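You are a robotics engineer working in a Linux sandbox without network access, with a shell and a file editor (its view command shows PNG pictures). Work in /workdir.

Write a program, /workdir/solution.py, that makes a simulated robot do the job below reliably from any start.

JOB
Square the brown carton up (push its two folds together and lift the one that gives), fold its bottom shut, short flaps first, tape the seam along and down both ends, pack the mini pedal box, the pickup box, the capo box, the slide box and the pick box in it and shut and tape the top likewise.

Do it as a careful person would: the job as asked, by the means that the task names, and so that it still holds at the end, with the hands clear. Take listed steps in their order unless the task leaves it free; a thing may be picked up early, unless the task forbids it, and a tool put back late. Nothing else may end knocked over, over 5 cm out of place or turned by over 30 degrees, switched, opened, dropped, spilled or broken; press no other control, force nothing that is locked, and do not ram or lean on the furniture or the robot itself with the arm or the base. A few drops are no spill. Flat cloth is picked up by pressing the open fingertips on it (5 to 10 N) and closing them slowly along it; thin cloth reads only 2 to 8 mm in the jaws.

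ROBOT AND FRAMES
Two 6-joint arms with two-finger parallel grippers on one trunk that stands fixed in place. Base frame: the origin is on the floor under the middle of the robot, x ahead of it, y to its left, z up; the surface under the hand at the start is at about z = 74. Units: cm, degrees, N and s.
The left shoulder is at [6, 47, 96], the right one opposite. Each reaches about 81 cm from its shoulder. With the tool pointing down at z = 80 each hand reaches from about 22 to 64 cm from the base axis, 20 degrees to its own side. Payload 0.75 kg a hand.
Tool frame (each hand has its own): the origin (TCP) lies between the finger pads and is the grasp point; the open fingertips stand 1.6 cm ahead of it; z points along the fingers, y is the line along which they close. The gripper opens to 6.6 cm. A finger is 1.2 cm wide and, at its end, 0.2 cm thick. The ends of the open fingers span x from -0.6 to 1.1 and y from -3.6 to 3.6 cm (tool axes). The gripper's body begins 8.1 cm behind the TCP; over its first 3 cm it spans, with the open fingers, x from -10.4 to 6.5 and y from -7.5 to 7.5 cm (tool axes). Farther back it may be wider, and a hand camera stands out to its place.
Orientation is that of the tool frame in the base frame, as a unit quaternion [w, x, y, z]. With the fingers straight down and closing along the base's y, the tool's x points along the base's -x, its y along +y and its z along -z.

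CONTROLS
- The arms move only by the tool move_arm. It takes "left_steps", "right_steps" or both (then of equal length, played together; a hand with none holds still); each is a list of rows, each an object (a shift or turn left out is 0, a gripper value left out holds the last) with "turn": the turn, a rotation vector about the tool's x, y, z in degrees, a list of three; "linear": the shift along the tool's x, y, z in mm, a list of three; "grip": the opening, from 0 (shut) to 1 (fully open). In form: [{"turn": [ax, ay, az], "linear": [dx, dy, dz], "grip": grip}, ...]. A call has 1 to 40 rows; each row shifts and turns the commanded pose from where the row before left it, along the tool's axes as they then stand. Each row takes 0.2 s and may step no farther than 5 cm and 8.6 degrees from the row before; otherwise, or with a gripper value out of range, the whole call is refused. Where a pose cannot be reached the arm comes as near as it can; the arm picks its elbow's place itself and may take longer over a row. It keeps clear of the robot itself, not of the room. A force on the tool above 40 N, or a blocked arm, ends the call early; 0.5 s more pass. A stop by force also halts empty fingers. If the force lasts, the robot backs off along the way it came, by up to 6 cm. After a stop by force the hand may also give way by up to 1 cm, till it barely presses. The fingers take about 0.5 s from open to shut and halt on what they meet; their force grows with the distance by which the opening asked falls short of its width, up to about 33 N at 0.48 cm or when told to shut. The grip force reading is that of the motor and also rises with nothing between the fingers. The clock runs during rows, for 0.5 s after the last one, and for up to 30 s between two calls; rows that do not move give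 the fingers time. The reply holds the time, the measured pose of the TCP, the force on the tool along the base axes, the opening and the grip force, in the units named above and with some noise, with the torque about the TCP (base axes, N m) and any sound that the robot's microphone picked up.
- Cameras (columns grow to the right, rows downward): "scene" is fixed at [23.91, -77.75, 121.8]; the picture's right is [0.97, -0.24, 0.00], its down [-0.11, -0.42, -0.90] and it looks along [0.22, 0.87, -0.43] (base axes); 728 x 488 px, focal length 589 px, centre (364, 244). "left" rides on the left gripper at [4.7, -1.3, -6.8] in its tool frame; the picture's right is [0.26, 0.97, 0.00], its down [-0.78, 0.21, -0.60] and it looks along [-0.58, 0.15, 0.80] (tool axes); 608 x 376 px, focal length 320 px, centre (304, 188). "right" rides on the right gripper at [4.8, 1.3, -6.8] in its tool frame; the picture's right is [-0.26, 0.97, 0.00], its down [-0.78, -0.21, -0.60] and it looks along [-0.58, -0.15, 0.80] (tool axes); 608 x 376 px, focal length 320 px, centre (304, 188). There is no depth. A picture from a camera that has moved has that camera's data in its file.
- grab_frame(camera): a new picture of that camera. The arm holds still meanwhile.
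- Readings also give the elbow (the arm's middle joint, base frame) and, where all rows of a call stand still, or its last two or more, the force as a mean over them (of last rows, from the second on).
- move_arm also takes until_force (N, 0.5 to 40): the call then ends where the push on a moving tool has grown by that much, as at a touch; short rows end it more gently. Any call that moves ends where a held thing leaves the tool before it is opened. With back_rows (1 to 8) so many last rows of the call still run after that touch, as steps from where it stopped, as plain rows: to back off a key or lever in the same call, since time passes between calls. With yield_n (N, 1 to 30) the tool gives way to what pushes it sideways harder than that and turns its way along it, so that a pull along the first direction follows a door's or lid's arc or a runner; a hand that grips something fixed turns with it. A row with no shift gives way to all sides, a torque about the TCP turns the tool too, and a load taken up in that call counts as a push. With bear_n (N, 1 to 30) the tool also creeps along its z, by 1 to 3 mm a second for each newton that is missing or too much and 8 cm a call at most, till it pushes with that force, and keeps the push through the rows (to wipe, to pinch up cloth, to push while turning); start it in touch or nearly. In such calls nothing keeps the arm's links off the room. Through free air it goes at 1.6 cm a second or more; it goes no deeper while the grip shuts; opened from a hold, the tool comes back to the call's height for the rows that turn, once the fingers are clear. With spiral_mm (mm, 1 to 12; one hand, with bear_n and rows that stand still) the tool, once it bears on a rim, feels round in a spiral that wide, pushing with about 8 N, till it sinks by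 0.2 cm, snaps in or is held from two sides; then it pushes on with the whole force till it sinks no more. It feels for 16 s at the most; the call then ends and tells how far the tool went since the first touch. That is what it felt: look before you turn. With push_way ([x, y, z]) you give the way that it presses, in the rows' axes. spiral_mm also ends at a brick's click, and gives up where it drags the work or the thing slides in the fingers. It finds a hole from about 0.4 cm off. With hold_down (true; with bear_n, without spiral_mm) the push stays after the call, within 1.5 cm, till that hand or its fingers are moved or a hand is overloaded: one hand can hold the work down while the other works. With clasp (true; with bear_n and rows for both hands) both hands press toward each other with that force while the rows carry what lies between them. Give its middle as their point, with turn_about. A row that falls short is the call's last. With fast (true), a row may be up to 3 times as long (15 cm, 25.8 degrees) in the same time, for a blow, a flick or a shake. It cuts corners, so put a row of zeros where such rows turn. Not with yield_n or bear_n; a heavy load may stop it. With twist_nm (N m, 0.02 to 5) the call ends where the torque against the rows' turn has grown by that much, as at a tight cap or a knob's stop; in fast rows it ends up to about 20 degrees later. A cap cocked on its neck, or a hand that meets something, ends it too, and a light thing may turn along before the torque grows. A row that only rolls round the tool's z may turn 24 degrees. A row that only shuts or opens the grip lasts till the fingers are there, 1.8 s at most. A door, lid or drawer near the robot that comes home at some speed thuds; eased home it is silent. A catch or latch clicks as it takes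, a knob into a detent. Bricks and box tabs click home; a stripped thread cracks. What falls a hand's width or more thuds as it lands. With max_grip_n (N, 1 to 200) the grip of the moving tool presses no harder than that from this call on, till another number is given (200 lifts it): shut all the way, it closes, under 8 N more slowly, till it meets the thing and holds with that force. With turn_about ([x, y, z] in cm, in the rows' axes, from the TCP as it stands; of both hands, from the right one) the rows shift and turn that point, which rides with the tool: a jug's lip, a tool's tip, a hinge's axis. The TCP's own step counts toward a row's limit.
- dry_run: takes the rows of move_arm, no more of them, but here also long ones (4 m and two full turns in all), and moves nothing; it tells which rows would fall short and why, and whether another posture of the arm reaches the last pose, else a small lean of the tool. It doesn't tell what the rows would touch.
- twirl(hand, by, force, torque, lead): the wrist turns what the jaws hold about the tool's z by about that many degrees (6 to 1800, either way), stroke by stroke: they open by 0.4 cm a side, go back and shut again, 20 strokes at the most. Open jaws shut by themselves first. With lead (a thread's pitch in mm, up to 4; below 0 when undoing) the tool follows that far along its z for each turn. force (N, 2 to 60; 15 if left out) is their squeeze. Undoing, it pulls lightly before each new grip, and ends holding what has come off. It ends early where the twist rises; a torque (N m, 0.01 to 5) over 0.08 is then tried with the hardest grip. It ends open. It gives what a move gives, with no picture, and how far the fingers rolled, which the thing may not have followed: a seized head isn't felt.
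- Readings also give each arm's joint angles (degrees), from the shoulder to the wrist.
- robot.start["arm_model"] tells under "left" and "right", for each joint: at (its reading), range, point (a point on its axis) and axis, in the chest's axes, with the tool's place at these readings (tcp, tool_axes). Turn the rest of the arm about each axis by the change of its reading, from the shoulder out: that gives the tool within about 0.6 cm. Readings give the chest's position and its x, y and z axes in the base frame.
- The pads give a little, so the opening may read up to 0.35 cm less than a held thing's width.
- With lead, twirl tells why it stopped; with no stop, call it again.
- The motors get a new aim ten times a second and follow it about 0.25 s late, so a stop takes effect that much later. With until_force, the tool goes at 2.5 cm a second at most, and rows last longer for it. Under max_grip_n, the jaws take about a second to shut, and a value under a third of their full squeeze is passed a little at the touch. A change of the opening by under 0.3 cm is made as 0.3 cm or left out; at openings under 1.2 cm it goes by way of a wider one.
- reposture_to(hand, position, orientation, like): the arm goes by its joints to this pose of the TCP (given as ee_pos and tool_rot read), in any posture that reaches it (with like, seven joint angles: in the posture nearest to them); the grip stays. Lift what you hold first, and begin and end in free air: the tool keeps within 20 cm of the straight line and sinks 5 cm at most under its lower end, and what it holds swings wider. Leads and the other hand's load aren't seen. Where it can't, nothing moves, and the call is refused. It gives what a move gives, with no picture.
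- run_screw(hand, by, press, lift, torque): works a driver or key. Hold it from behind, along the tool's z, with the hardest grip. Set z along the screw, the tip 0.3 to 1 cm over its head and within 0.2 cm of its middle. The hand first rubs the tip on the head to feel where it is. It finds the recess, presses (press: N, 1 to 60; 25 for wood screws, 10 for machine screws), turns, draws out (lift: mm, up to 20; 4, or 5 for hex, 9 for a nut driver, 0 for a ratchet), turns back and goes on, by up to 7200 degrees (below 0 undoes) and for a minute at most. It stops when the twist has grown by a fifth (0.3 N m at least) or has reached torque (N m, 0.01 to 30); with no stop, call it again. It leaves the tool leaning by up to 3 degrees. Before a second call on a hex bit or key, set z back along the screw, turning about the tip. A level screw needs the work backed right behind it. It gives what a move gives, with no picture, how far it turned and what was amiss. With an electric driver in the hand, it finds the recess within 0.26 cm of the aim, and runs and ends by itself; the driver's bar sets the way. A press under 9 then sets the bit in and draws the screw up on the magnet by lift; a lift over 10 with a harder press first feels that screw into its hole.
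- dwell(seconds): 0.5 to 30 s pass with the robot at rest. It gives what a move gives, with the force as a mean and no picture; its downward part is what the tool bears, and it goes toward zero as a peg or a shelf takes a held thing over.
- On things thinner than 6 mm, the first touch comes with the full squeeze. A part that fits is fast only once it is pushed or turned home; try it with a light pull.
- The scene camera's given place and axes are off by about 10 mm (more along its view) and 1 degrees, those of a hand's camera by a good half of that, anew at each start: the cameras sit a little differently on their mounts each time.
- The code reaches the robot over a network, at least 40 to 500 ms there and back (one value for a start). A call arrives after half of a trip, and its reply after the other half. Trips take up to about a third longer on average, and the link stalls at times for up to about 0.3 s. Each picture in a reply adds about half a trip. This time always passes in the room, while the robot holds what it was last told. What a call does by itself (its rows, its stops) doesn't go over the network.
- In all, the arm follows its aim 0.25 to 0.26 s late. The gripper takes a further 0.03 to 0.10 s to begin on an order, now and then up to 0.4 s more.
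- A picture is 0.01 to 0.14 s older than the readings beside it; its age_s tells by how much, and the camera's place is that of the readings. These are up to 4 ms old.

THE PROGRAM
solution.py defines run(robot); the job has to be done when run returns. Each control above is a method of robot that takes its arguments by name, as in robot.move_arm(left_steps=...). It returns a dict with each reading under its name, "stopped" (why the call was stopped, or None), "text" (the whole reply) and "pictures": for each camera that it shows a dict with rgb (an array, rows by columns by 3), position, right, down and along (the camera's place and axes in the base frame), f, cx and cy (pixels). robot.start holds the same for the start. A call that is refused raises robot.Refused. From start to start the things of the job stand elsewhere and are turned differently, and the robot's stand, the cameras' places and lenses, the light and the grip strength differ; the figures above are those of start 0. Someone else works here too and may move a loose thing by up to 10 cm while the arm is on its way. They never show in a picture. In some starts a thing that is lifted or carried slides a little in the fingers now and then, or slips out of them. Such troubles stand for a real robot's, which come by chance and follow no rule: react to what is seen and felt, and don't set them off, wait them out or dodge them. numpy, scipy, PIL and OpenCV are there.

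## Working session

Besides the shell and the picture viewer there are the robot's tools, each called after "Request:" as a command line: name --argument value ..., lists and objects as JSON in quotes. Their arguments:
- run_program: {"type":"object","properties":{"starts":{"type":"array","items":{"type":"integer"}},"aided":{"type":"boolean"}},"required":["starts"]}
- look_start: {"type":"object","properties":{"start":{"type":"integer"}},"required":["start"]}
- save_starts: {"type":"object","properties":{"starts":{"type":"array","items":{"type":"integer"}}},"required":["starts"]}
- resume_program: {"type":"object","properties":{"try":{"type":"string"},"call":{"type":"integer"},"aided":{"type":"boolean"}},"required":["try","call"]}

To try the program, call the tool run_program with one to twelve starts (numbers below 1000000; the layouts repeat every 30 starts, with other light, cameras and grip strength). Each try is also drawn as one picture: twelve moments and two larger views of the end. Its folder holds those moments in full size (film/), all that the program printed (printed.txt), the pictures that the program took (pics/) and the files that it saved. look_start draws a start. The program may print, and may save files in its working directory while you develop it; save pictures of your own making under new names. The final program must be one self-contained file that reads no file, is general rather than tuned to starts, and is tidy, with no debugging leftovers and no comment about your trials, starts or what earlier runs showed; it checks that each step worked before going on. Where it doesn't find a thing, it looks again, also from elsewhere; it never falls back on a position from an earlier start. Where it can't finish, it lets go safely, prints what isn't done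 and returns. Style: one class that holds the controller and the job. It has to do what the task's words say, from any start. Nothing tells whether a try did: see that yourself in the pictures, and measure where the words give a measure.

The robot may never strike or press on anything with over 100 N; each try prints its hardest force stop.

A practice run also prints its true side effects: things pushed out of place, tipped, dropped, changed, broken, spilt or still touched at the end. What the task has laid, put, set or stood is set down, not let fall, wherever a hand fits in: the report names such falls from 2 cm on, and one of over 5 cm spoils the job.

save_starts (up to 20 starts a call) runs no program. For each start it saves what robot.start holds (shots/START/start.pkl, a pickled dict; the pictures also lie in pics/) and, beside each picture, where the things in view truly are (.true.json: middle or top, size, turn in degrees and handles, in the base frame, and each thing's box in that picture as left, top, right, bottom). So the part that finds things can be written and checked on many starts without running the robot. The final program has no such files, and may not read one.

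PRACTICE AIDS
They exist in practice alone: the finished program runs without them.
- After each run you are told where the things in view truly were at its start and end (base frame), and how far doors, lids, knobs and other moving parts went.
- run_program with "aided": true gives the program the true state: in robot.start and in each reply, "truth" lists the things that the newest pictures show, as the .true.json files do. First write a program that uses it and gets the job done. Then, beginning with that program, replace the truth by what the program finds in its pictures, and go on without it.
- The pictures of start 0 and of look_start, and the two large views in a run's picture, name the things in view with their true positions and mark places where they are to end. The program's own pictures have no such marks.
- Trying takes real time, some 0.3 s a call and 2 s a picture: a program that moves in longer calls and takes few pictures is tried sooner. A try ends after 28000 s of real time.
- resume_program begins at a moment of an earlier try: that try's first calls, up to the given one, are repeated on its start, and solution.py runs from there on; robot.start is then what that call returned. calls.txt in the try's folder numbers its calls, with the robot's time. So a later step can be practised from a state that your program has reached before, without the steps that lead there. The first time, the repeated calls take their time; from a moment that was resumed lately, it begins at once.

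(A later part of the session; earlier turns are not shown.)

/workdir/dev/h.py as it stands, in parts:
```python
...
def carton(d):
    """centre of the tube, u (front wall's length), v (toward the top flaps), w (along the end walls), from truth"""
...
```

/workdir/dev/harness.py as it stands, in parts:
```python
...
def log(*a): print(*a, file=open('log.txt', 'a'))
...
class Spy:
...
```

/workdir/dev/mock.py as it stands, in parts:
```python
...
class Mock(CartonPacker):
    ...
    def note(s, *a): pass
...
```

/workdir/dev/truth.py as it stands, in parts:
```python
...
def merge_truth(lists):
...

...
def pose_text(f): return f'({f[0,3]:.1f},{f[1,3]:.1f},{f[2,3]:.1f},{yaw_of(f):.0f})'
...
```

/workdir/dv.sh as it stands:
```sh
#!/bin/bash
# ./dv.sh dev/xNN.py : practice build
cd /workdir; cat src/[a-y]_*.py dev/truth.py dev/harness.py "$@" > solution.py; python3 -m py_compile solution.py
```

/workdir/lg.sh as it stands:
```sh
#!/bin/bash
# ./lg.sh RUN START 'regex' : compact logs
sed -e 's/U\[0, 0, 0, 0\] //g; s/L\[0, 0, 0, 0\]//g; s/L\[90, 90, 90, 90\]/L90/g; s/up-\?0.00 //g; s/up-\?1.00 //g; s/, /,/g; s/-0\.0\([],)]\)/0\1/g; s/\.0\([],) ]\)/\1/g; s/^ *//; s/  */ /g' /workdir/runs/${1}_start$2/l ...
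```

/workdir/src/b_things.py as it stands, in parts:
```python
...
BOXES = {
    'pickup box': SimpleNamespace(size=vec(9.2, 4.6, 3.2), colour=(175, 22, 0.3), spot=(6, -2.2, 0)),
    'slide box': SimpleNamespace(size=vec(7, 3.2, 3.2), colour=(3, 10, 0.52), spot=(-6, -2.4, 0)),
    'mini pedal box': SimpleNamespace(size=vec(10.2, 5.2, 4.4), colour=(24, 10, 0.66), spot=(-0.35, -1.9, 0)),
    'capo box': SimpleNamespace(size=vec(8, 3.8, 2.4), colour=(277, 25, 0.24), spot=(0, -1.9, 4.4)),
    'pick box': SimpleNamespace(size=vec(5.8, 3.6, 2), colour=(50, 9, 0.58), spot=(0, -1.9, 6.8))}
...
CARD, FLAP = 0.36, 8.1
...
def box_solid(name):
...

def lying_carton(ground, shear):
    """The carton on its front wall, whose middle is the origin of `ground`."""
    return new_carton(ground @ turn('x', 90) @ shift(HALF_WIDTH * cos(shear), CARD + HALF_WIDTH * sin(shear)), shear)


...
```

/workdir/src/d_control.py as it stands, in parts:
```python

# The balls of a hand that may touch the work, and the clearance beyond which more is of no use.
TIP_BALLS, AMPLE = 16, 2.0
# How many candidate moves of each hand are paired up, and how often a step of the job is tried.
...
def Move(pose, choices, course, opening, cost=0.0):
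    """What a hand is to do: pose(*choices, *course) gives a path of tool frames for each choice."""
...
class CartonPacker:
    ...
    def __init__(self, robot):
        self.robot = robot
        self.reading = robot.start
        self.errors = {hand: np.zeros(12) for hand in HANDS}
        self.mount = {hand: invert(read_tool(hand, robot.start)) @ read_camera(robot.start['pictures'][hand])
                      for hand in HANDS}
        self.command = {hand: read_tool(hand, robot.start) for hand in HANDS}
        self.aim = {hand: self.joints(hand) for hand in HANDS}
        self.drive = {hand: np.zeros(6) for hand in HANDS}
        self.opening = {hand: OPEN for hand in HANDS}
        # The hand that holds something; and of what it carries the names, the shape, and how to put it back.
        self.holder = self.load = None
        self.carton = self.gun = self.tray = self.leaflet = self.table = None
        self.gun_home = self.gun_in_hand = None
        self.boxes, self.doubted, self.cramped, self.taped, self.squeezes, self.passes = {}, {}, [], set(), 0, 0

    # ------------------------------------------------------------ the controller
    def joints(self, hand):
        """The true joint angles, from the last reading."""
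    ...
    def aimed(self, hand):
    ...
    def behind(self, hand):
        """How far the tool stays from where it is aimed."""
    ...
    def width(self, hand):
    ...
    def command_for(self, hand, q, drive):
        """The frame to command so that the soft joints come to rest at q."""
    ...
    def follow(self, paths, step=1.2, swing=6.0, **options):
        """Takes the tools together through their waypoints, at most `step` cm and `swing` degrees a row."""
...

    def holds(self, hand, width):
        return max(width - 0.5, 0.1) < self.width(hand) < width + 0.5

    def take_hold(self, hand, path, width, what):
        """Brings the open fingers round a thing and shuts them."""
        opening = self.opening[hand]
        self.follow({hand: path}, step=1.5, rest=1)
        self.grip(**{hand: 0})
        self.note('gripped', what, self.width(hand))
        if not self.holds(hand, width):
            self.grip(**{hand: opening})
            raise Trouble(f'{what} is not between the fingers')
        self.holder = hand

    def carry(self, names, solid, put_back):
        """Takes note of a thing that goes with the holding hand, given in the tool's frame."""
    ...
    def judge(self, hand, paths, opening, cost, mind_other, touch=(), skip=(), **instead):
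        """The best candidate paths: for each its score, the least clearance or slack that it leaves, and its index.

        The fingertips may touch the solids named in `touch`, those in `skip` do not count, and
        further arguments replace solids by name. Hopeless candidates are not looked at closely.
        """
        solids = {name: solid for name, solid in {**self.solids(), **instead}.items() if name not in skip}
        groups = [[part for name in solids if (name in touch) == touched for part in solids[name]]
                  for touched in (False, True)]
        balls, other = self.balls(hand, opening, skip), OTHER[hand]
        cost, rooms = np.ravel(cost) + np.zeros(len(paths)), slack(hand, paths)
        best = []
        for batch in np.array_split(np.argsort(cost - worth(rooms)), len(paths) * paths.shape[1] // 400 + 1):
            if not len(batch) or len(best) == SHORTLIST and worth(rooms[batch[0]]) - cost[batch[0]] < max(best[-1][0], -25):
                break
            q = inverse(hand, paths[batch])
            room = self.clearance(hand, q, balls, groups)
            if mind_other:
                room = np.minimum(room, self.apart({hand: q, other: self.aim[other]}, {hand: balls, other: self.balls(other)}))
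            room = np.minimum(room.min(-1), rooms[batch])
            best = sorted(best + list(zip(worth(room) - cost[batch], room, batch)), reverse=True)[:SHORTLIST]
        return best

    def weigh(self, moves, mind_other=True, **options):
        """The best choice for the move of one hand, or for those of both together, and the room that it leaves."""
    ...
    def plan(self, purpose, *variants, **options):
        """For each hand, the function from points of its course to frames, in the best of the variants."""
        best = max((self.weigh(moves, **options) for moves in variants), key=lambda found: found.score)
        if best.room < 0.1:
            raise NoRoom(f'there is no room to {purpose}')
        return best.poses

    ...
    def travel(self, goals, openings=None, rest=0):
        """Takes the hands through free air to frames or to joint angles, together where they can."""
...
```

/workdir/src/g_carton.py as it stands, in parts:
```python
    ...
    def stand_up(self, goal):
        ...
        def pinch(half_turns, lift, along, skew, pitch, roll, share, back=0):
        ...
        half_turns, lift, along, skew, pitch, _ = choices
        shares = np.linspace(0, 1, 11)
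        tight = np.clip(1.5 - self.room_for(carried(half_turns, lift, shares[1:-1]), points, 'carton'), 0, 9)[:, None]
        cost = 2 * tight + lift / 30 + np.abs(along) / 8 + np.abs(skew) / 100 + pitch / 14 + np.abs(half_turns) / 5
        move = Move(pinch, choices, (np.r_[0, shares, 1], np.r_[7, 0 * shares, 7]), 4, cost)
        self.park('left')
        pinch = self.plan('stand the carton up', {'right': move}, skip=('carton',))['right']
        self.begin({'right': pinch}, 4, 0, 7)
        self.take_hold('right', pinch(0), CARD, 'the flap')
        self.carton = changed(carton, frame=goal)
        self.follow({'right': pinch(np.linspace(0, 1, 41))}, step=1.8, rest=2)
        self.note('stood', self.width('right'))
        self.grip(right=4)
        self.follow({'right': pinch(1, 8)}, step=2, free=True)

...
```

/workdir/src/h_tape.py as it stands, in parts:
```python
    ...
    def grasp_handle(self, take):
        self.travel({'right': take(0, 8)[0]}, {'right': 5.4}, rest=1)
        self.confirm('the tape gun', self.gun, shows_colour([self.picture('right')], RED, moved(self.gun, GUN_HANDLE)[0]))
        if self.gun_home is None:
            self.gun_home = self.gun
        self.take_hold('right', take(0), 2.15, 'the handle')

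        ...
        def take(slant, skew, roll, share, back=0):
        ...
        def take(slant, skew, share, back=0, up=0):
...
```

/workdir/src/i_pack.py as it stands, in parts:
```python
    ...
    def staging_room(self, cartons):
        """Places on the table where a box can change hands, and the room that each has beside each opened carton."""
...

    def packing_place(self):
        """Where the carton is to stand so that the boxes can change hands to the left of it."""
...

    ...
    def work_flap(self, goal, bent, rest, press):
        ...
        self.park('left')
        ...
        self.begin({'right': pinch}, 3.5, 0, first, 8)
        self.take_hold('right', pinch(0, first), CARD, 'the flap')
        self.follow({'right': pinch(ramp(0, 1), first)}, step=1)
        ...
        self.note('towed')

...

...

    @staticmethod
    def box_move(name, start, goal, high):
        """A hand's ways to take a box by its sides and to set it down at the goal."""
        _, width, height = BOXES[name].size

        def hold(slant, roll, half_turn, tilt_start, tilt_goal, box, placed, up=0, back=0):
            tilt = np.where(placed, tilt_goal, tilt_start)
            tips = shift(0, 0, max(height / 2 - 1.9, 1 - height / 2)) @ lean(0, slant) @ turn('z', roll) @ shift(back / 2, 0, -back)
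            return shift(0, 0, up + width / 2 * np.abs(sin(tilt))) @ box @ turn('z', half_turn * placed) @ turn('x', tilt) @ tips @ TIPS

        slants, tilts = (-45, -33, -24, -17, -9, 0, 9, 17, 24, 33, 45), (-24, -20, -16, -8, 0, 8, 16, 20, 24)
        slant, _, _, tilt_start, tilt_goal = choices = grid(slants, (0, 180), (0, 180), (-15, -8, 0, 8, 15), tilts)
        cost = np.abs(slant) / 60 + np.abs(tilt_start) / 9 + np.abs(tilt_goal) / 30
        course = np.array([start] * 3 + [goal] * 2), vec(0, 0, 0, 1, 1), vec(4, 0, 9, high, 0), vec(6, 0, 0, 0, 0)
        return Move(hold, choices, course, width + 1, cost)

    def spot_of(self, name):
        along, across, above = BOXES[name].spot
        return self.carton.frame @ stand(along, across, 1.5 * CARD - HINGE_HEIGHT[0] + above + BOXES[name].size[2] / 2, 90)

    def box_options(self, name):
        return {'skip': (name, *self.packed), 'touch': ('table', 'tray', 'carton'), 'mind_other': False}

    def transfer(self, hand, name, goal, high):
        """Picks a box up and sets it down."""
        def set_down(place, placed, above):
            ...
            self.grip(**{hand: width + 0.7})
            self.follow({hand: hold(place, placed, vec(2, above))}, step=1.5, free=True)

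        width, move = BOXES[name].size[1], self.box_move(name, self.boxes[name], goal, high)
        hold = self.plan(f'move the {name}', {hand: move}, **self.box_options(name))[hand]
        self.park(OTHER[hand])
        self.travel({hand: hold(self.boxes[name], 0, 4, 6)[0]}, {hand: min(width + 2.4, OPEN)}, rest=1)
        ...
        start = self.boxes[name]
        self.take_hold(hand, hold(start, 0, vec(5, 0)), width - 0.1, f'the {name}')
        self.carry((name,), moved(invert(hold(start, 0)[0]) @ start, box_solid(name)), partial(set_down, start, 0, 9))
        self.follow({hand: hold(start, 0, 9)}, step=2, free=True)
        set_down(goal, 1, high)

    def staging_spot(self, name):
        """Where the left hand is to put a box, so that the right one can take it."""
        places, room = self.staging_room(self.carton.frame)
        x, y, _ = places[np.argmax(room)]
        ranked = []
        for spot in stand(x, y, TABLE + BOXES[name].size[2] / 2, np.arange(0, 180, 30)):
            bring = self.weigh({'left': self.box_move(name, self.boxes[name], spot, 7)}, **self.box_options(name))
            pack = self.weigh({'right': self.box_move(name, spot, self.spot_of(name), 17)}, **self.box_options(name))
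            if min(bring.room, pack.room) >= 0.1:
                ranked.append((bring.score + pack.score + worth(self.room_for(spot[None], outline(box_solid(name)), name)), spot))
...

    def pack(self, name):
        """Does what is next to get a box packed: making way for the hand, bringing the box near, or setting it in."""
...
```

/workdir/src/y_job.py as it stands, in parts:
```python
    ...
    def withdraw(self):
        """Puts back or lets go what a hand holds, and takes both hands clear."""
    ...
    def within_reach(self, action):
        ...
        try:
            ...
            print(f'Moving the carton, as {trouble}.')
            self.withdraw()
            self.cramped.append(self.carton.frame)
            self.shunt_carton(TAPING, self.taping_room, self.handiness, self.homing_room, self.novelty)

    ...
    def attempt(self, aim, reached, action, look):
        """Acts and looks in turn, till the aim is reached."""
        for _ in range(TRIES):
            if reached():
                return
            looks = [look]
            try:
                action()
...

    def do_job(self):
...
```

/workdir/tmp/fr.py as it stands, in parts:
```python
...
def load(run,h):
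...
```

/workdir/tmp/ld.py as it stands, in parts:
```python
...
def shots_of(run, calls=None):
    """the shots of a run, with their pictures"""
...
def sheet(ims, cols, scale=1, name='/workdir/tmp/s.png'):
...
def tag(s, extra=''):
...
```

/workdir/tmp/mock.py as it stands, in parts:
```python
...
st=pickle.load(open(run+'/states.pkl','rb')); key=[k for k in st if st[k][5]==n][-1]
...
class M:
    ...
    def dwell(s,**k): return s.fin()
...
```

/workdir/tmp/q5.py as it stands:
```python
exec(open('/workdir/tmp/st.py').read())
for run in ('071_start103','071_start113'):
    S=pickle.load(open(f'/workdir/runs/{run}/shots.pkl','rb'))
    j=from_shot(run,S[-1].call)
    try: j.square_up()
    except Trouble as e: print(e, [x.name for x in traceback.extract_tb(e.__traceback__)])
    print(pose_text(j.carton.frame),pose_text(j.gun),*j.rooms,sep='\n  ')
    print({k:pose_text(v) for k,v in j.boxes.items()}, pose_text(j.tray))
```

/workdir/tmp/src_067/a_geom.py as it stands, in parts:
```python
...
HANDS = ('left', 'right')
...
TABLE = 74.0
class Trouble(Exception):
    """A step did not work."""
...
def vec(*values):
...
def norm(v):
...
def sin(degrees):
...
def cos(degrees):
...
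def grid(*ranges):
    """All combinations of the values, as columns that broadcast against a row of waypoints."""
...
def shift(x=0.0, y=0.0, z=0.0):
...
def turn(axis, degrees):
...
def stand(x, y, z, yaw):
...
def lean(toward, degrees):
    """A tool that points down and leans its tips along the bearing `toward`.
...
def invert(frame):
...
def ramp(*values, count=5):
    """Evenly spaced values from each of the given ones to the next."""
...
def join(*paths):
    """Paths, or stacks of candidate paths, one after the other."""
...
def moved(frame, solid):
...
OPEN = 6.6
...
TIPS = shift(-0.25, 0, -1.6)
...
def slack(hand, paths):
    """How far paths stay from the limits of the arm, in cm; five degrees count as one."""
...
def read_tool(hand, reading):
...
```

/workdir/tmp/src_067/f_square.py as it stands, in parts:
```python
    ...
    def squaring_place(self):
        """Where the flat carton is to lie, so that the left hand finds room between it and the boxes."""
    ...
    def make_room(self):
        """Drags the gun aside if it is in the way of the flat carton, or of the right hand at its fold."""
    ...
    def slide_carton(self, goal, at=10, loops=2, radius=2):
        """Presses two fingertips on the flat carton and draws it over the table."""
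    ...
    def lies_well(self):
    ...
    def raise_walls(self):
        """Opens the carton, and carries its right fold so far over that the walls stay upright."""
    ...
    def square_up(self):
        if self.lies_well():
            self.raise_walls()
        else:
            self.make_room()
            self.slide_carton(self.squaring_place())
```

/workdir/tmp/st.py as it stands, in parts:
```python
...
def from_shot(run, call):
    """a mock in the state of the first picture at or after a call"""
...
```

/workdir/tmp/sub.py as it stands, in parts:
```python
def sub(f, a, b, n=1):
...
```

View /workdir/tmp/s.png

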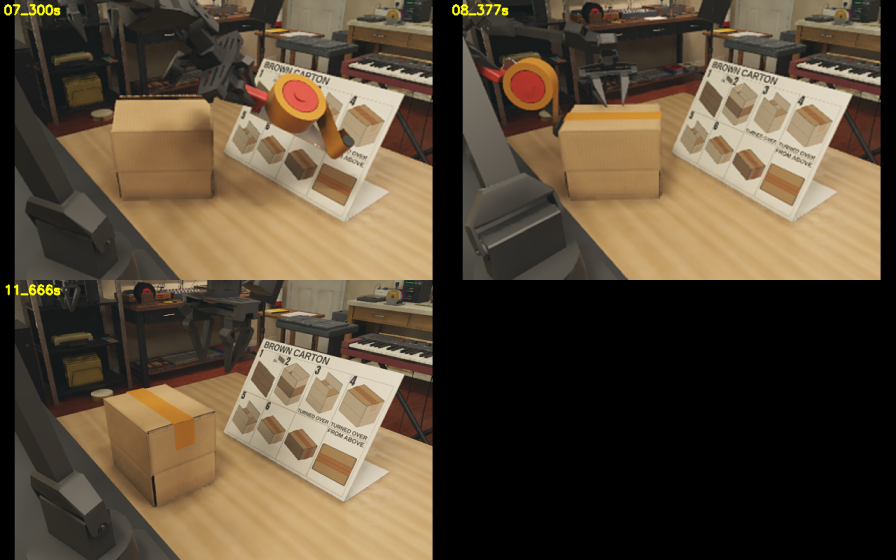

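```bash
cd /workdir; rm -rf tmp/src_071; cp -r src tmp/src_071; cat > tmp/e1.py <<'E'
exec(open('tmp/sub.py').read())
sub('f_square', """        if self.lies_well():
            self.raise_walls()
        else:
            self.make_room()
            self.slide_carton(self.squaring_place())
""", """        self.make_room()
        if self.lies_well():
            with suppress(NoRoom):
                return self.raise_walls()
        return self.slide_carton(self.squaring_place())
""")
sub('d_control', """    def take_hold(self, hand, path, width, what):
        \"\"\"Brings the open fingers round a thing and shuts them.\"\"\"
        opening = self.opening[hand]
        self.follow({hand: path}, step=1.5, rest=1)
        self.grip(**{hand: 0})
        self.note('gripped', what, self.width(hand))
        if not self.holds(hand, width):
""", """    def take_hold(self, hand, what, widths, *legs):
        \"\"\"Brings the open fingers round a thing, leg by leg, and shuts them.\"\"\"
        opening = self.opening[hand]
        for leg in legs:
            self.follow({hand: leg}, step=1.5, rest=1)
            if self.behind(hand) > 1:
                raise Trouble(f'a finger has run into {what}')
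        self.grip(**{hand: 0})
        self.note('gripped', what, self.width(hand))
        if not any(self.holds(hand, width) for width in widths):
""")
sub('g_carton', "self.take_hold('right', pinch(0), CARD, 'the flap')", "self.take_hold('right', 'the flap', [CARD], pinch(0))")
sub('h_tape', "self.take_hold('right', take(0), 2.15, 'the handle')", "self.take_hold('right', 'the handle', [2.15], take(0))")
sub('i_pack', "self.take_hold('right', pinch(0, first), CARD, 'the flap')", "self.take_hold('right', 'the flap', [CARD], pinch(0, first))")
sub('i_pack', """        width, move = BOXES[name].size[1], self.box_move(name, self.boxes[name], goal, high)
""", """        (_, width, height), move = BOXES[name].size, self.box_move(name, self.boxes[name], goal, high)
""")
sub('i_pack', """        self.take_hold(hand, hold(start, 0, vec(5, 0)), width - 0.1, f'the {name}')
        self.carry((name,), moved(invert(hold(start, 0)[0]) @ start, box_solid(name)), partial(set_down, start, 0, 9))
        self.follow({hand: hold(start, 0, 9)}, step=2, free=True)
        set_down(goal, 1, high)
""", """        self.take_hold(hand, f'the {name}', [width - 0.1, height - 0.1], hold(start, 0, vec(5, 0.7)), hold(start, 0))
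        grip = invert(start) @ hold(start, 0)[0]
        self.carry((name,), moved(invert(grip), box_solid(name)), partial(set_down, start, 0, 9))
        self.follow({hand: hold(start, 0, 9)}, step=2, free=True)
        if self.holds(hand, width - 0.1):
            set_down(goal, 1, high)
        else:
            self.lay_flat(hand, name, grip)

    def lay_flat(self, hand, name, grip):
        \"\"\"Sets a box that is held on its narrow side down so tilted that it sinks onto its broad face.\"\"\"
        def tilted(yaw, side, angle, up=0, back=0):
            edge = shift(0, side * height / 2, -height / 2)
            return stand(x, y, TABLE + up, yaw) @ turn('x', -side * angle) @ invert(edge) @ grip @ shift(0, 0, -back)

        (x, y), height = self.staging_place(), BOXES[name].size[2]
        move = Move(tilted, grid(range(0, 360, 20), (-1, 1)), (vec(0, 0, 25, 52, 52), vec(7, 0, 0, 0, 2), vec(0, 0, 0, 0, 7)), height + 1)
        tilted = self.plan(f'lay the {name} flat', {hand: move}, **self.box_options(name))[hand]
        self.travel({hand: tilted(0, 7)[0]})
        self.boxes[name] = shift(x, y, TABLE + height / 2)
        self.follow({hand: join(tilted(0, 0.2), tilted(ramp(0, 52), 0.2))}, step=1, rest=1)
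        self.grip(**{hand: height + 1})
        self.follow({hand: tilted(52, vec(0.2, 2), vec(3, 7))}, step=0.7, free=True)
""")
sub('i_pack', """        places, room = self.staging_room(self.carton.frame)
        x, y, _ = places[np.argmax(room)]
        ranked = []
        for spot in stand(x, y, TABLE""", """        ranked = []
        for spot in stand(*self.staging_place(), TABLE""")
sub('i_pack', """    def packing_place(self):""", """    def staging_place(self):
        places, room = self.staging_room(self.carton.frame)
        return places[np.argmax(room), :2]

    def packing_place(self):""")
sub('d_control', "cost, rooms = np.ravel(cost) + np.zeros(len(paths)), slack(hand, paths)\n", "cost, rooms = np.ravel(cost) + np.zeros(len(paths)), slack(hand, paths)\n        rooms = np.minimum(rooms, 8 * rooms)\n")
sub('d_control', "if best.room < 0.1:\n", "if best.room < self.least_room:\n")
sub('i_pack', "if min(bring.room, pack.room) >= 0.1:", "if min(bring.room, pack.room) >= self.least_room:")
sub('d_control', "        self.gun_home = self.gun_in_hand = None\n", "        self.gun_home = self.gun_in_hand = None\n        self.least_room = LEAST_ROOM\n")
sub('d_control', """# The balls of a hand that may touch the work, and the clearance beyond which more is of no use.
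TIP_BALLS, AMPLE = 16, 2.0""", """# How many balls of a hand may touch the work; the clearance that a plan needs, and that beyond which more is of no use.
TIP_BALLS, LEAST_ROOM, AMPLE = 16, 0.1, 2.0""")
sub('y_job', """        \"\"\"Acts and looks in turn, till the aim is reached.\"\"\"
""", """        \"\"\"Acts and looks in turn, till the aim is reached.

        The balls that stand for a hand are a little larger than it; so where no plan has room, the next may cut it finer.
        \"\"\"
        self.least_room = LEAST_ROOM
""")
sub('y_job', """                self.withdraw()
                looks =""", """                if isinstance(trouble, NoRoom):
                    self.least_room = max(self.least_room - 0.2, -0.7)
                self.withdraw()
                looks =""")
E
python3 tmp/e1.py; cat tmp/sub.py; OMP_NUM_THREADS=1 python3 tmp/q5.py | cut -c1-200; sed -n '/^def join/,/^def /p;/^def ramp/,/^def /p;/^def grid/,/^def /p' src/a_geom.py
```

```text
def sub(f, a, b, n=1):
    f='/workdir/src/'+f+'.py' if '/' not in f else f
    s=open(f).read(); assert s.count(a)>=1, (f,a); assert n!=1 or s.count(a)==1,(f,a,s.count(a)); open(f,'w').write(s.replace(a,b))
(34.8,-15.7,82.3,-91)
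  (36.0,-55.4,76.9,-1)
  t:2.0[[35,-13,0,90]]
  t:2.0[[0,0,180]]
  t:2.0[[35,-13,0,90]]
  t:2.0[[0,44,-78],[0,90]]
{'pickup box': '(46.0,34.9,76.0,71)', 'slide box': '(52.9,26.1,76.0,69)', 'mini pedal box': '(41.6,21.6,76.6,72)', 'capo box': '(49.4,15.9,75.6,70)', 'pick box': '(56.0,35.4,75.4,73)'} (48.2,27.1,74.0
(35.1,-15.1,82.3,-90)
  (36.6,-54.9,76.9,-1)
  t:2.0[[35,-13,0,90]]
  t:2.0[[0,0,180]]
  t:2.0[[35,-13,0,90]]
  t:2.0[[0,44,-78],[0,90]]
{'pickup box': '(31.5,23.4,76.0,-30)', 'slide box': '(41.6,28.2,76.0,-34)', 'mini pedal box': '(43.5,16.1,76.6,-31)', 'capo box': '(50.8,22.5,75.6,-33)', 'pick box': '(33.1,33.1,75.4,-29)'} (39.6,24.0
def grid(*ranges):
    """All combinations of the values, as columns that broadcast against a row of waypoints."""
    return [values.reshape(-1, 1).astype(float) for values in np.meshgrid(*ranges, indexing='ij')]


def shift(x=0.0, y=0.0, z=0.0):
def ramp(*values, count=5):
    """Evenly spaced values from each of the given ones to the next."""
    return np.interp(np.arange((len(values) - 1) * count + 1) / count, np.arange(len(values)), values)


def join(*paths):
def join(*paths):
    """Paths, or stacks of candidate paths, one after the other."""
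    paths = [path if path.ndim > 2 else path[None] for path in paths]
    stack = np.broadcast_shapes(*[path.shape[:-3] for path in paths])
    return np.concatenate([np.broadcast_to(path, stack + path.shape[-3:]) for path in paths], -3)


def block(frame, *size):
```

```bash
cd /workdir; python3 - <<'E'
import glob,re,numpy as np
R=[]
for f in glob.glob('runs/0[67][17]_*/log.txt'):
    for l in open(f):
        if ' gripped ' in l:
            e=re.findall(r'\[([^\]]*)\]',l); e=[np.array(eval('['+x+']')) for x in e[:2]]
            what=l.split('gripped')[1].split()[1]
            R.append((what, np.linalg.norm(e[0]), np.linalg.norm(e[1])))
for w in set(r[0] for r in R):
    a=np.array([r[1:] for r in R if r[0]==w]); print(w,len(a),np.percentile(a[:,0],[50,95,100]).round(2),np.percentile(a[:,1],[50,95,100]).round(2))
E
cat > dev/x2.py <<'E'
class X(Dev):
    NOTES = ('upright', 'left gone', 'stood', 'carried', 'bent', 'shorts'); UNTIL = 'capo'
def run(robot):
    spy = Spy(robot); j = X.__new__(X); d = pickle.load(open('/workdir/runs/071_start94/ck_pedal.pkl', 'rb')); d.pop('call'); j.__dict__.update(d)
    j.robot = spy; spy.n = 325; j.step = 'resumed'; j.marks = ''; j.reading = robot.start; j.least_room = .1
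    j.reading = robot.dwell(seconds=.5)
    for h in HANDS: j.aim[h] = j.joints(h); j.command[h] = j.command_for(h, j.aim[h], j.drive[h]); j.opening[h] = OPEN
    j.command = {h: read_tool(h, j.reading) for h in HANDS}
    j.boxes['mini pedal box'] = stand(36.4, -6, 76.2, 40)
    try: j.do_job()
    finally: pickle.dump(spy.log, open('shots.pkl', 'wb'))
E
./dv.sh dev/x2.py
```

```text
handle 70 [0.46 0.97 1.22] [0.14 0.3  0.42]
flap 73 [0.3  0.51 0.87] [0.22 0.37 0.66]
pickup 37 [0.24 0.54 2.12] [0.24 0.6  0.73]
pick 32 [0.26 0.53 0.6 ] [0.26 0.47 0.66]
capo 38 [0.24 0.38 0.52] [0.24 0.43 0.46]
mini 46 [0.24 0.44 0.54] [0.22 0.45 0.6 ]
slide 39 [0.22 0.43 0.51] [0.32 0.58 0.64]
```

```bash
cd /workdir; python3 - <<'E'
exec(open('tmp/sub.py').read())
sub('d_control', "if self.behind(hand) > 1:", "if self.behind(hand) > 0.9:")
sub('i_pack', "vec(5, 0.7)", "vec(5, 0.6)")
E
./dv.sh dev/x2.py
```

```text
(no output)
```

Request:
resume_program --try "071_start94" --call 325 --aided true

```text
start 94: the program ran to its end; ended at 943 s after 34 calls; force stops 0; side effects: none; picture: runs/072_start94/film.png
truly, at the start (base frame, cm): mini pedal box middle [53.7, 16.9, 76.6], turned 96.0 degrees; brown carton inside top [33.5, -13.9, 82.3], turned -70.0 degrees; pickup box middle [52.4, 30.8, 76.0], turned 96.0 degrees; capo box middle [63.2, 14.8, 75.6], turned 94.0 degrees; slide box middle [62.1, 25.5, 76.0], turned 94.0 degrees; pick box middle [61.2, 35.3, 75.4], turned 97.0 degrees; brown carton left wall middle [36.7, -9.5, 74.8], turned to 2.0 degrees (shut 90.0, open 0.0); brown carton left bottom flap middle [28.5, -12.6, 74.8], turned to 0.0 degrees (shut 90.0, open 0.0); brown carton front bottom flap middle [29.2, -15.5, 74.2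], turned to 0.0 degrees (shut 90.0, open 0.0); blue order tray middle [57.6, 24.5, 74.6], turned 6.0 degrees; brown carton left top flap middle [44.9, -6.5, 74.8], turned to 0.0 degrees (shut 90.0, open 0.0); brown carton front top flap middle [46.3, -9.2, 74.2], turned to 0.0 degrees (shut 90.0, open 0.0); brown carton back wall middle [43.2, -27.4, 75.1], turned to 178.0 degrees (shut 90.0, open 0.0); brown carton back bottom flap middle [34.7, -30.5, 75.1], turned to 0.0 degrees (shut 90.0, open 0.0); brown carton back top flap middle [51.8, -24.2, 75.1], turned to 0.0 degrees (shut 90.0, open 0.0); brown carton right bottom flap middle [36.1, -33.2, 74.5], turned to -0.0 degrees (shut 90.0, open 0.0)
truly, at the end (base frame, cm): brown carton middle [38.5, -34.5, 79.2], turned -168.0 degrees; brown carton inside top [36.7, -26.5, 74.8], turned -168.0 degrees; pickup box middle [43.1, -27.6, 76.3], turned -78.0 degrees; capo box middle [63.2, 14.8, 75.6], turned 94.0 degrees; pick box middle [61.2, 35.3, 75.4], turned 97.0 degrees; brown carton front top flap middle [39.1, -37.1, 87.4], turned to -40.6 degrees (shut 90.0, open 0.0); brown carton right top flap middle [25.7, -29.0, 88.0], turned to -0.0 degrees (shut 90.0, open 0.0); brown carton back top flap middle [34.8, -18.6, 88.4], turned to 0.2 degrees (shut 90.0, open 0.0); brown carton left top flap middle [47.6, -24.1, 88.0], turned to 0.0 degrees (shut 90.0, open 0.0); brown carton right wall middle [25.7, -28.9, 79.3], turned to 89.4 degrees (shut 90.0, open 0.0); brown carton back wall middle [34.8, -18.6, 79.3], turned to 90.6 degrees (shut 90.0, open 0.0); brown carton front bottom flap middle [37.6, -30.5, 74.2], turned to 90.1 degrees (shut 90.0, open 0.0); brown carton left wall middle [47.6, -24.1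, 79.3], turned to 89.4 degrees (shut 90.0, open 0.0); brown carton right bottom flap middle [29.7, -28.0, 74.6], turned to 89.8 degrees (shut 90.0, open 0.0); brown carton left bottom flap middle [43.6, -25.0, 74.6], turned to 89.8 degrees (shut 90.0, open 0.0); brown carton back bottom flap middle [35.7, -22.5, 74.2], turned to 89.8 degrees (shut 90.0, open 0.0)
truly, parts that move: brown carton left wall turns from 90 (shut) to 0 (open) degrees: 2 at the start, 2 to 135 on the way, 89.4 at the end; brown carton left bottom flap turns from 90 (shut) to 0 (open) degrees: 0 at the start, 0 to 150.1 on the way, 89.8 at the end; brown carton front bottom flap turns from 90 (shut) to 0 (open) degrees: 0 at the start, 0 to 91.3 on the way, 90.1 at the end; brown carton left top flap turns from 90 (shut) to 0 (open) degrees: 0 at the start, 0 to 0 on the way, 0 at the end; brown carton front top flap turns from 90 (shut) to 0 (open) degrees: 0 at the start, -81.9 to 2.2 on the way, -40.6 at the end; brown carton back wall turns from 90 (shut) to 0 (open) degrees: 178 at the start, 45 to 178 on the way, 90.6 at the end; brown carton back bottom flap turns from 90 (shut) to 0 (open) degrees: 0 at the start, -5.6 to 91.1 on the way, 89.8 at the end; brown carton back top flap turns from 90 (shut) to 0 (open) degrees: 0 at the start, -5.6 to 1.9 on the way, 0.2 at the end
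While trying to pack the mini pedal box: the mini pedal box seems to have moved.
Giving up, as the mini pedal box is not to be found. Not done: pack the mini pedal box; pack the capo box; pack the pick box; raise the long flap again; fold the short top flaps; fold the long top flaps; tape the top; put the tape gun back
```

```bash
cd /workdir; ./lg.sh 072 94 | cut -c1-200 | head; cat > tmp/q6.py <<'E'
exec(open('/workdir/tmp/ld.py').read())
S=shots_of('072_start94')
for s in S[:4]:
    T=merge_truth([s.truth]); print(s.call,s.hand,T.get('mini pedal box'))
sheet([tag(s) for s in S[:6]],3,0.55)
E
python3 tmp/q6.py; grep -n "pedal" runs/071_start94/log.txt | tail -3 | cut -c1-200; sed -n 323,327p runs/071_start94/calls.txt
```

```text
328 pedal close mini pedal box (37.1,-6.1,76.2,41) (1,0.1,-0.4,-0) t90 
331 pedal gripped the mini pedal box 4.37 e [-0.6,0.7,1.1] [0,0,-0.1] F [5,-2,1] [2,2,6] 
335 pedal close mini pedal box False T(33,-38.1,106.7,0) t90 
335 pedal WITHDRAW <run_path>.Trouble: the mini pedal box seems to have moved
342 pedal see (36.9,-26.9,79.2,13) sh89 U[55,-2,0,0] L90 like 0.32 TRUE (36.7,-26.5,79.3,12) sh91 U[-41,0,0,0] L90 
350 pedal WITHDRAW NoneType: None
355 pedal down mini pedal box e [0,0,0.2] [0,0.3,0.3] F [9,-4,-1] [1,1,6] 
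194:465 pedal box mini pedal box (36.1,-5.7,76.2,38) (0.6,-0.3,-0.4,-2) t90 
195:465 pedal WITHDRAW NoneType: None
196: square:25 stand:68 short:82 long:95 tape:115 turn:171 pickup:221 slide:270 pedal:298
323 854.9 s grab_frame
324 859.4 s move_arm
325 859.7 s grab_frame
326 864.1 s move_arm
327 867.5 s move_armTraceback (most recent call last):
  File "/workdir/tmp/q6.py", line 2, in <module>
    S=shots_of('072_start94')
  File "<string>", line 20, in shots_of
AssertionError: (7, 8)
```

View /workdir/tmp/s.png

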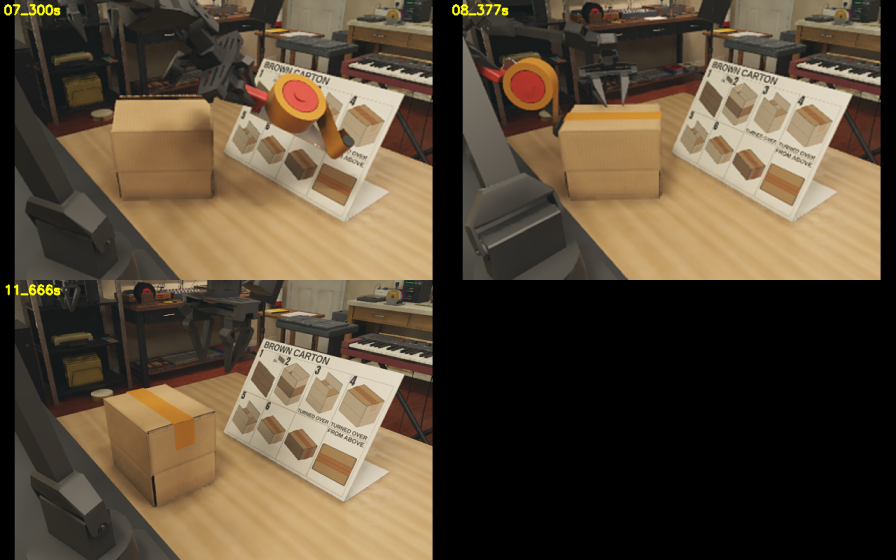

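```bash
cd /workdir; cat > tmp/q5.py <<'E'
exec(open('/workdir/tmp/st.py').read())
name='mini pedal box'
for run,call in (('071_start94',328),('071_start100',327),('071_start96',309),('071_start92',327),('071_start92',314),('071_start105',289)):
    j=from_shot(run,call); j.holds=lambda h,w: w<4.6; h=j.shot.hand
    try: j.transfer(h,name,j.spot_of(name) if h=='right' else j.staging_spot(name),17 if h=='right' else 7)
    except Trouble as e: print(e, [x.name for x in traceback.extract_tb(e.__traceback__)])
    print(h,j.staging_place(),j.rooms[-1])
E
OMP_NUM_THREADS=1 python3 tmp/q5.py
```

```text
there is no room to lay the mini pedal box flat ['<module>', 'transfer', 'lay_flat', 'plan', 'plan']
right [33.  -0.5] t:-1.1[[120,1]] {r:platform@3b48=-1.1 r:table@3b60=-0.3}
there is no room to lay the mini pedal box flat ['<module>', 'transfer', 'lay_flat', 'plan', 'plan']
right [30.  -0.5] t:0.1[[80,-1]] {r:table@3b55=-0.3 r:slack@4[40,69,30,47,106,-32]=0.1 r:carton@3b82=0.5}
right [27.  -3.5] t:0.6[[260,1]] {r:table@3b60=-0.3 r:carton@3b83=0.6 r:platform@1b24=0.6}
there is no room to lay the mini pedal box flat ['<module>', 'transfer', 'lay_flat', 'plan', 'plan']
right [30.  -0.5] t:0.1[[80,-1]] {r:table@3b55=-0.3 r:slack@4[40,69,30,47,106,-32]=0.1 r:carton@3b82=0.6}
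left [30.  -0.5] t:2.0[[340,1]]
left [30.  -0.5] t:2.0[[320,1]]
```

```bash
cd /workdir; cp tmp/src_071/i_pack.py src/i_pack.py; cat > tmp/e1.py <<'E'
exec(open('tmp/sub.py').read())
sub('i_pack', "self.take_hold('right', pinch(0, first), CARD, 'the flap')", "self.take_hold('right', 'the flap', [CARD], pinch(0, first))")
sub('i_pack', "if min(bring.room, pack.room) >= 0.1:", "if min(bring.room, pack.room) >= self.least_room:")
s=open('src/i_pack.py').read()
a=s.index("    @staticmethod\n    def box_move"); b=s.index("    def spot_of")
s=s[:a]+'''    @staticmethod
    def box_move(name, start, goal, high, toppled=False):
        """A hand's ways to take a box by its sides and to set it down at the goal.

        A box that has toppled onto its narrow side is set down so tilted that it sinks onto its broad face.
        """
        _, width, height = BOXES[name].size

        def hold(slant, roll, half_turn, tilt_start, tilt_goal, box, placed, up=0, back=0):
            tilt = np.where(placed, tilt_goal, tilt_start)
            up = up + (width * np.abs(sin(tilt)) + height * (cos(tilt) - 1)) / 2
            tips = shift(0, 0, max(height / 2 - 1.9, 1 - height / 2)) @ lean(0, slant) @ turn('z', roll) @ shift(back / 2, 0, -back)
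            return shift(0, 0, up) @ box @ turn('z', half_turn * placed) @ turn('x', tilt) @ tips @ TIPS

        slants = (-45, -33, -24, -17, -9, 0, 9, 17, 24, 33, 45)
        tilts = (-52, 52) if toppled else (-24, -20, -16, -8, 0, 8, 16, 20, 24)
        slant, _, _, tilt_start, tilt_goal = choices = grid(slants, (0, 180), (0, 180), (-15, -8, 0, 8, 15), tilts)
        cost = np.abs(slant) / 60 + np.abs(tilt_start) / 9 + np.abs(tilt_goal) / 30
        course = np.array([start] * 3 + [goal] * 2), vec(0, 0, 0, 1, 1), vec(4, 0, 9, high, 0), vec(6, 0, 0, 0, 0)
        return Move(hold, choices, course, width + 1, cost)

'''+s[b:]
open('src/i_pack.py','w').write(s)
sub('i_pack', """            self.follow({hand: hold(place, placed, vec(2, above))}, step=1.5, free=True)

        width, move = BOXES[name].size[1], self.box_move(name, self.boxes[name], goal, high)
        hold = self.plan(f'move the {name}', {hand: move}, **self.box_options(name))[hand]
""", """            if toppled and placed:
                self.toppled.remove(name)
                self.follow({hand: self.aimed(hand) @ shift(0, 0, -3.5)}, step=0.6)
            self.follow({hand: shift(0, 0, vec(2, above)) @ self.aimed(hand)}, step=1.5, free=True)

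        (_, width, height), toppled = BOXES[name].size, name in self.toppled
        move = self.box_move(name, self.boxes[name], goal, high, toppled)
        hold = self.plan(f'move the {name}', {hand: move}, **self.box_options(name))[hand]
""")
sub('i_pack', """        self.take_hold(hand, hold(start, 0, vec(5, 0)), width - 0.1, f'the {name}')
""", """        self.take_hold(hand, f'the {name}', [width - 0.1, height - 0.1], hold(start, 0, vec(5, 0.6)), hold(start, 0))
        if self.holds(hand, width - 0.1) == toppled:
            self.toppled ^= {name}
            raise Trouble(f'the {name} lies on another face')
""")
sub('i_pack', "self.box_move(name, self.boxes[name], spot, 7)}", "self.box_move(name, self.boxes[name], spot, 7, name in self.toppled)}")
sub('i_pack', """            bring = self.weigh({'left': self.box_move(name, self.boxes[name], spot, 7, name in self.toppled)}, **self.box_options(name))
            pack = self.weigh({'right': self.box_move(name, spot, self.spot_of(name), 17)}, **self.box_options(name))
""", """            moves = (self.box_move(name, self.boxes[name], spot, 7, name in self.toppled),
                     self.box_move(name, spot, self.spot_of(name), 17))
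            bring, pack = (self.weigh({hand: move}, **self.box_options(name)) for hand, move in zip(HANDS, moves))
""")
sub('i_pack', """            with suppress(NoRoom):
                return self.transfer('right', name, self.spot_of(name), 17)
""", """            with suppress(NoRoom):
                if name not in self.toppled:
                    return self.transfer('right', name, self.spot_of(name), 17)
""")
sub('d_control', """        self.boxes, self.doubted, self.cramped, self.taped, self.squeezes, self.passes = {}, {}, [], set(), 0, 0
""", """        self.boxes, self.toppled, self.doubted, self.cramped = {}, set(), {}, []
        self.taped, self.squeezes, self.passes = set(), 0, 0
""")
sub('dev/x2.py' if 0 else '/workdir/dev/x2.py', "j.least_room = .1", "j.least_room = .1; j.toppled = set()")
E
python3 tmp/e1.py; cat > tmp/q5.py <<'E'
exec(open('/workdir/tmp/st.py').read())
name='mini pedal box'
for run,call in (('071_start94',328),('071_start100',327),('071_start96',309),('071_start92',327),('071_start92',314),('071_start105',289)):
    j=from_shot(run,call); j.holds=lambda h,w: w<4.6; h=j.shot.hand; j.toppled={name}
    try: j.pack(name)
    except Trouble as e: print(e, [x.name for x in traceback.extract_tb(e.__traceback__)])
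    print(h,j.toppled,pose_text(j.boxes[name]),j.rooms)
E
OMP_NUM_THREADS=1 python3 tmp/q5.py; ./dv.sh dev/x2.py
```

```text
right set() (33.0,-0.5,76.2,0) ['t:1.7[[-17,0,0,-8,-52]]']
right set() (30.0,-0.5,76.2,150) ['t:2.0[[0,180,0,0,52]]']
right set() (27.0,-3.5,76.2,150) ['t:1.9[[0,180,0,0,52]]']
right set() (30.0,-0.5,76.2,0) ['t:2.0[[0,180,180,0,52]]']
left set() (30.0,-0.5,76.2,0) ['t:2.0[[0,0,0,0,-52]]']
left set() (30.0,-0.5,76.2,0) ['t:2.0[[0,180,180,0,52]]']
```

Request:
resume_program --try "071_start94" --call 325 --aided true

```text
start 94: the program ran to its end; ended at 1279 s after 184 calls; force stops 0; side effects: none; picture: runs/073_start94/film.png
truly, at the start (base frame, cm): mini pedal box middle [53.7, 16.9, 76.6], turned 96.0 degrees; brown carton inside top [33.5, -13.9, 82.3], turned -70.0 degrees; pickup box middle [52.4, 30.8, 76.0], turned 96.0 degrees; capo box middle [63.2, 14.8, 75.6], turned 94.0 degrees; slide box middle [62.1, 25.5, 76.0], turned 94.0 degrees; pick box middle [61.2, 35.3, 75.4], turned 97.0 degrees; brown carton left wall middle [36.7, -9.5, 74.8], turned to 2.0 degrees (shut 90.0, open 0.0); brown carton left bottom flap middle [28.5, -12.6, 74.8], turned to 0.0 degrees (shut 90.0, open 0.0); brown carton front bottom flap middle [29.2, -15.5, 74.2], turned to 0.0 degrees (shut 90.0, open 0.0); blue order tray middle [57.6, 24.5, 74.6], turned 6.0 degrees; brown carton left top flap middle [44.9, -6.5, 74.8], turned to 0.0 degrees (shut 90.0, open 0.0); brown carton front top flap middle [46.3, -9.2, 74.2], turned to 0.0 degrees (shut 90.0, open 0.0); brown carton back wall middle [43.2, -27.4, 75.1], turned to 178.0 degrees (shut 90.0, open 0.0); brown carton back bottom flap middle [34.7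, -30.5, 75.1], turned to 0.0 degrees (shut 90.0, open 0.0); brown carton back top flap middle [51.8, -24.2, 75.1], turned to 0.0 degrees (shut 90.0, open 0.0); brown carton right bottom flap middle [36.1, -33.2, 74.5], turned to -0.0 degrees (shut 90.0, open 0.0)
truly, at the end (base frame, cm): brown carton middle [38.5, -34.5, 79.2], turned -168.0 degrees; mini pedal box middle [37.0, -7.2, 76.6], turned 41.0 degrees; brown carton inside top [36.7, -26.5, 74.8], turned -168.0 degrees; pickup box middle [43.1, -27.6, 76.3], turned -78.0 degrees; capo box middle [63.2, 14.8, 75.6], turned 94.0 degrees; pick box middle [61.2, 35.3, 75.4], turned 97.0 degrees; brown carton front top flap middle [39.1, -37.1, 87.4], turned to -40.6 degrees (shut 90.0, open 0.0); brown carton right top flap middle [25.7, -29.0, 88.0], turned to -0.0 degrees (shut 90.0, open 0.0); brown carton back top flap middle [34.8, -18.6, 88.4], turned to 0.2 degrees (shut 90.0, open 0.0); brown carton left top flap middle [47.6, -24.1, 88.0], turned to 0.0 degrees (shut 90.0, open 0.0); brown carton right wall middle [25.7, -28.9, 79.3], turned to 89.4 degrees (shut 90.0, open 0.0); brown carton left wall middle [47.6, -24.1, 79.3], turned to 89.4 degrees (shut 90.0, open 0.0); brown carton back wall middle [34.8, -18.6, 79.3], turned to 90.6 degrees (shut 90.0, open 0.0); brown carton front bottom flap middle [37.6, -30.5, 74.2], turned to 90.1 degrees (shut 90.0, open 0.0); brown carton right bottom flap middle [29.7, -28.0, 74.6], turned to 89.8 degrees (shut 90.0, open 0.0); brown carton left bottom flap middle [43.6, -25.0, 74.6], turned to 89.8 degrees (shut 90.0, open 0.0)
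truly, parts that move: brown carton left wall turns from 90 (shut) to 0 (open) degrees: 2 at the start, 2 to 89.4 on the way, 89.4 at the end; brown carton left bottom flap turns from 90 (shut) to 0 (open) degrees: 0 at the start, 0 to 89.8 on the way, 89.8 at the end; brown carton front bottom flap turns from 90 (shut) to 0 (open) degrees: 0 at the start, 0 to 90.1 on the way, 90.1 at the end; brown carton left top flap turns from 90 (shut) to 0 (open) degrees: 0 at the start, 0 to 0 on the way, 0 at the end; brown carton front top flap turns from 90 (shut) to 0 (open) degrees: 0 at the start, -40.6 to 0 on the way, -40.6 at the end; brown carton back wall turns from 90 (shut) to 0 (open) degrees: 178 at the start, 90.6 to 178 on the way, 90.6 at the end; brown carton back bottom flap turns from 90 (shut) to 0 (open) degrees: 0 at the start, 0 to 89.8 on the way, 89.8 at the end; brown carton back top flap turns from 90 (shut) to 0 (open) degrees: 0 at the start, 0 to 0.2 on the way, 0.2 at the end
While trying to pack the mini pedal box: the mini pedal box lies on another face.
While trying to pack the mini pedal box: the mini pedal box lies on another face.
While trying to pack the mini pedal box: the mini pedal box lies on another face.
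While trying to pack the mini pedal box: the mini pedal box lies on another face.
While trying to pack the mini pedal box: the mini pedal box lies on another face.
While trying to pack the mini pedal box: the mini pedal box lies on another face.
While trying to pack the mini pedal box: the mini pedal box lies on another face.
While trying to pack the mini pedal box: the mini pedal box lies on another face.
While trying to pack the mini pedal box: the mini pedal box lies on another face.
While trying to pack the mini pedal box: the mini pedal box lies on another face.
While trying to pack the mini pedal box: the mini pedal box lies on another face.
While trying to pack the mini pedal box: the mini pedal box lies on another face.
Giving up, as 12 tries to pack the mini pedal box were in vain. Not done: pack the mini pedal box; pack the capo box; pack the pick box; raise the long flap again; fold the short top flaps; fold the long top flaps; tape the top; put the tape gun back
```

```bash
cd /workdir; ./lg.sh 073 94 | cut -c1-150 | head -24
```

```text
328 pedal close mini pedal box (37.2,-6.2,76.2,40) (1.1,0,-0.4,-1) t90 
331 pedal gripped the mini pedal box 4.37 e [-0.7,0.6,1.1] [0,0.1,-0.2] F [5,-2,1] [4,5,10] 
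331 pedal WITHDRAW <run_path>.Trouble: the mini pedal box lies on another face
338 pedal see (36.9,-26.7,79.2,12) sh91 U[-41,-2,3,0] L90 like 0.33 TRUE (36.6,-26.5,79.3,12) sh91 U[-41,0,0,0] L90 
340 pedal box mini pedal box (36.9,-6.9,76.2,38) (0.6,-0.3,-0.4,-3) t90 
343 pedal close mini pedal box (36.4,-7.3,76.2,40) (0.1,-0.7,-0.4,-1) t90 
346 pedal gripped the mini pedal box 4.76 e [0,0,0] [0.4,0,0.2] F [4,-5,8] [-4,-1,0] 
346 pedal WITHDRAW <run_path>.Trouble: the mini pedal box lies on another face
353 pedal see (36.9,-26.7,79.2,12) sh91 U[-41,-3,3,0] L90 like 0.33 TRUE (36.7,-26.5,79.3,12) sh91 U[-41,0,0,0] L90 
355 pedal box mini pedal box (37.1,-7.1,76.2,39) (0.5,-0.3,-0.4,-2) t90 
358 pedal close mini pedal box (37.1,-6.4,76.2,41) (0.5,0.4,-0.4,-0) t90 
361 pedal gripped the mini pedal box 4.37 e [-0.1,-0.1,0] [0.2,0,0] F [7,-3,3] [1,2,8] 
361 pedal WITHDRAW <run_path>.Trouble: the mini pedal box lies on another face
368 pedal see (36.8,-26.7,79.2,12) sh90 U[-40,-2,3,0] L90 like 0.32 TRUE (36.7,-26.5,79.3,12) sh91 U[-41,0,0,0] L90 
370 pedal box mini pedal box (37.2,-7.1,76.2,37) (0.7,-0.3,-0.4,-4) t90 
373 pedal close mini pedal box (36.6,-7.5,76.2,40) (0.1,-0.7,-0.4,-1) t90 
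376 pedal gripped the mini pedal box 4.76 e [-0.1,0,0] [0.2,0.2,-0.1] F [-2,4,8] [-5,-2,-2] 
376 pedal WITHDRAW <run_path>.Trouble: the mini pedal box lies on another face
383 pedal see (36.8,-26.7,79.2,12) sh90 U[-39,-3,3,0] L90 like 0.32 TRUE (36.7,-26.5,79.3,12) sh91 U[-41,0,0,0] L90 
385 pedal box mini pedal box (37.3,-7.2,76.2,40) (0.6,-0.2,-0.4,-1) t90 
388 pedal close mini pedal box (37.1,-6.6,76.2,40) (0.4,0.4,-0.4,-1) t90 
391 pedal gripped the mini pedal box 4.37 e [-0.1,0,-0.1] [0.1,-0.2,-0.1] F [6,-3,1] [-2,-3,6] 
391 pedal WITHDRAW <run_path>.Trouble: the mini pedal box lies on another face
398 pedal see (36.8,-26.7,79.2,12) sh90 U[-39,-3,3,0] L90 like 0.32 TRUE (36.7,-26.5,79.3,12) sh91 U[-41,0,0,0] L90 
```

```bash
cd /workdir; cat > tmp/e1.py <<'E'
exec(open('tmp/sub.py').read())
sub('d_control', """    def holds(self, hand, width):
        return max(width - 0.5, 0.1) < self.width(hand) < width + 0.5
""", """    def holds(self, hand, widths):
        return max(min(widths) - 0.5, 0.1) < self.width(hand) < max(widths) + 0.5
""")
sub('d_control', "if not any(self.holds(hand, width) for width in widths):", "if not self.holds(hand, widths):")
sub('i_pack', """[width - 0.1, height - 0.1], hold(start, 0, vec(5, 0.6)), hold(start, 0))
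        if self.holds(hand, width - 0.1) == toppled:
            self.toppled ^= {name}
            raise Trouble(f'the {name} lies on another face')
""", """[width, height], hold(start, 0, vec(5, 0.6)), hold(start, 0))
""")
sub('i_pack', """        self.follow({hand: hold(start, 0, 9)}, step=2, free=True)
""", """        self.follow({hand: hold(start, 0, 9)}, step=2, free=True)
        if self.holds(hand, [width]) == toppled:
            self.toppled ^= {name}
            raise Trouble(f'the {name} lies on another face')
""")
E
python3 tmp/e1.py; grep -n "holds(" src/*; ./dv.sh dev/x2.py
```

```text
src/d_control.py:145:    def holds(self, hand, widths):
src/d_control.py:157:        if not self.holds(hand, widths):
src/h_tape.py:82:    def plan_holds(self):
src/h_tape.py:132:        hold, brace = self.plan_holds()
src/i_pack.py:112:        if self.holds(hand, [width]) == toppled:
```

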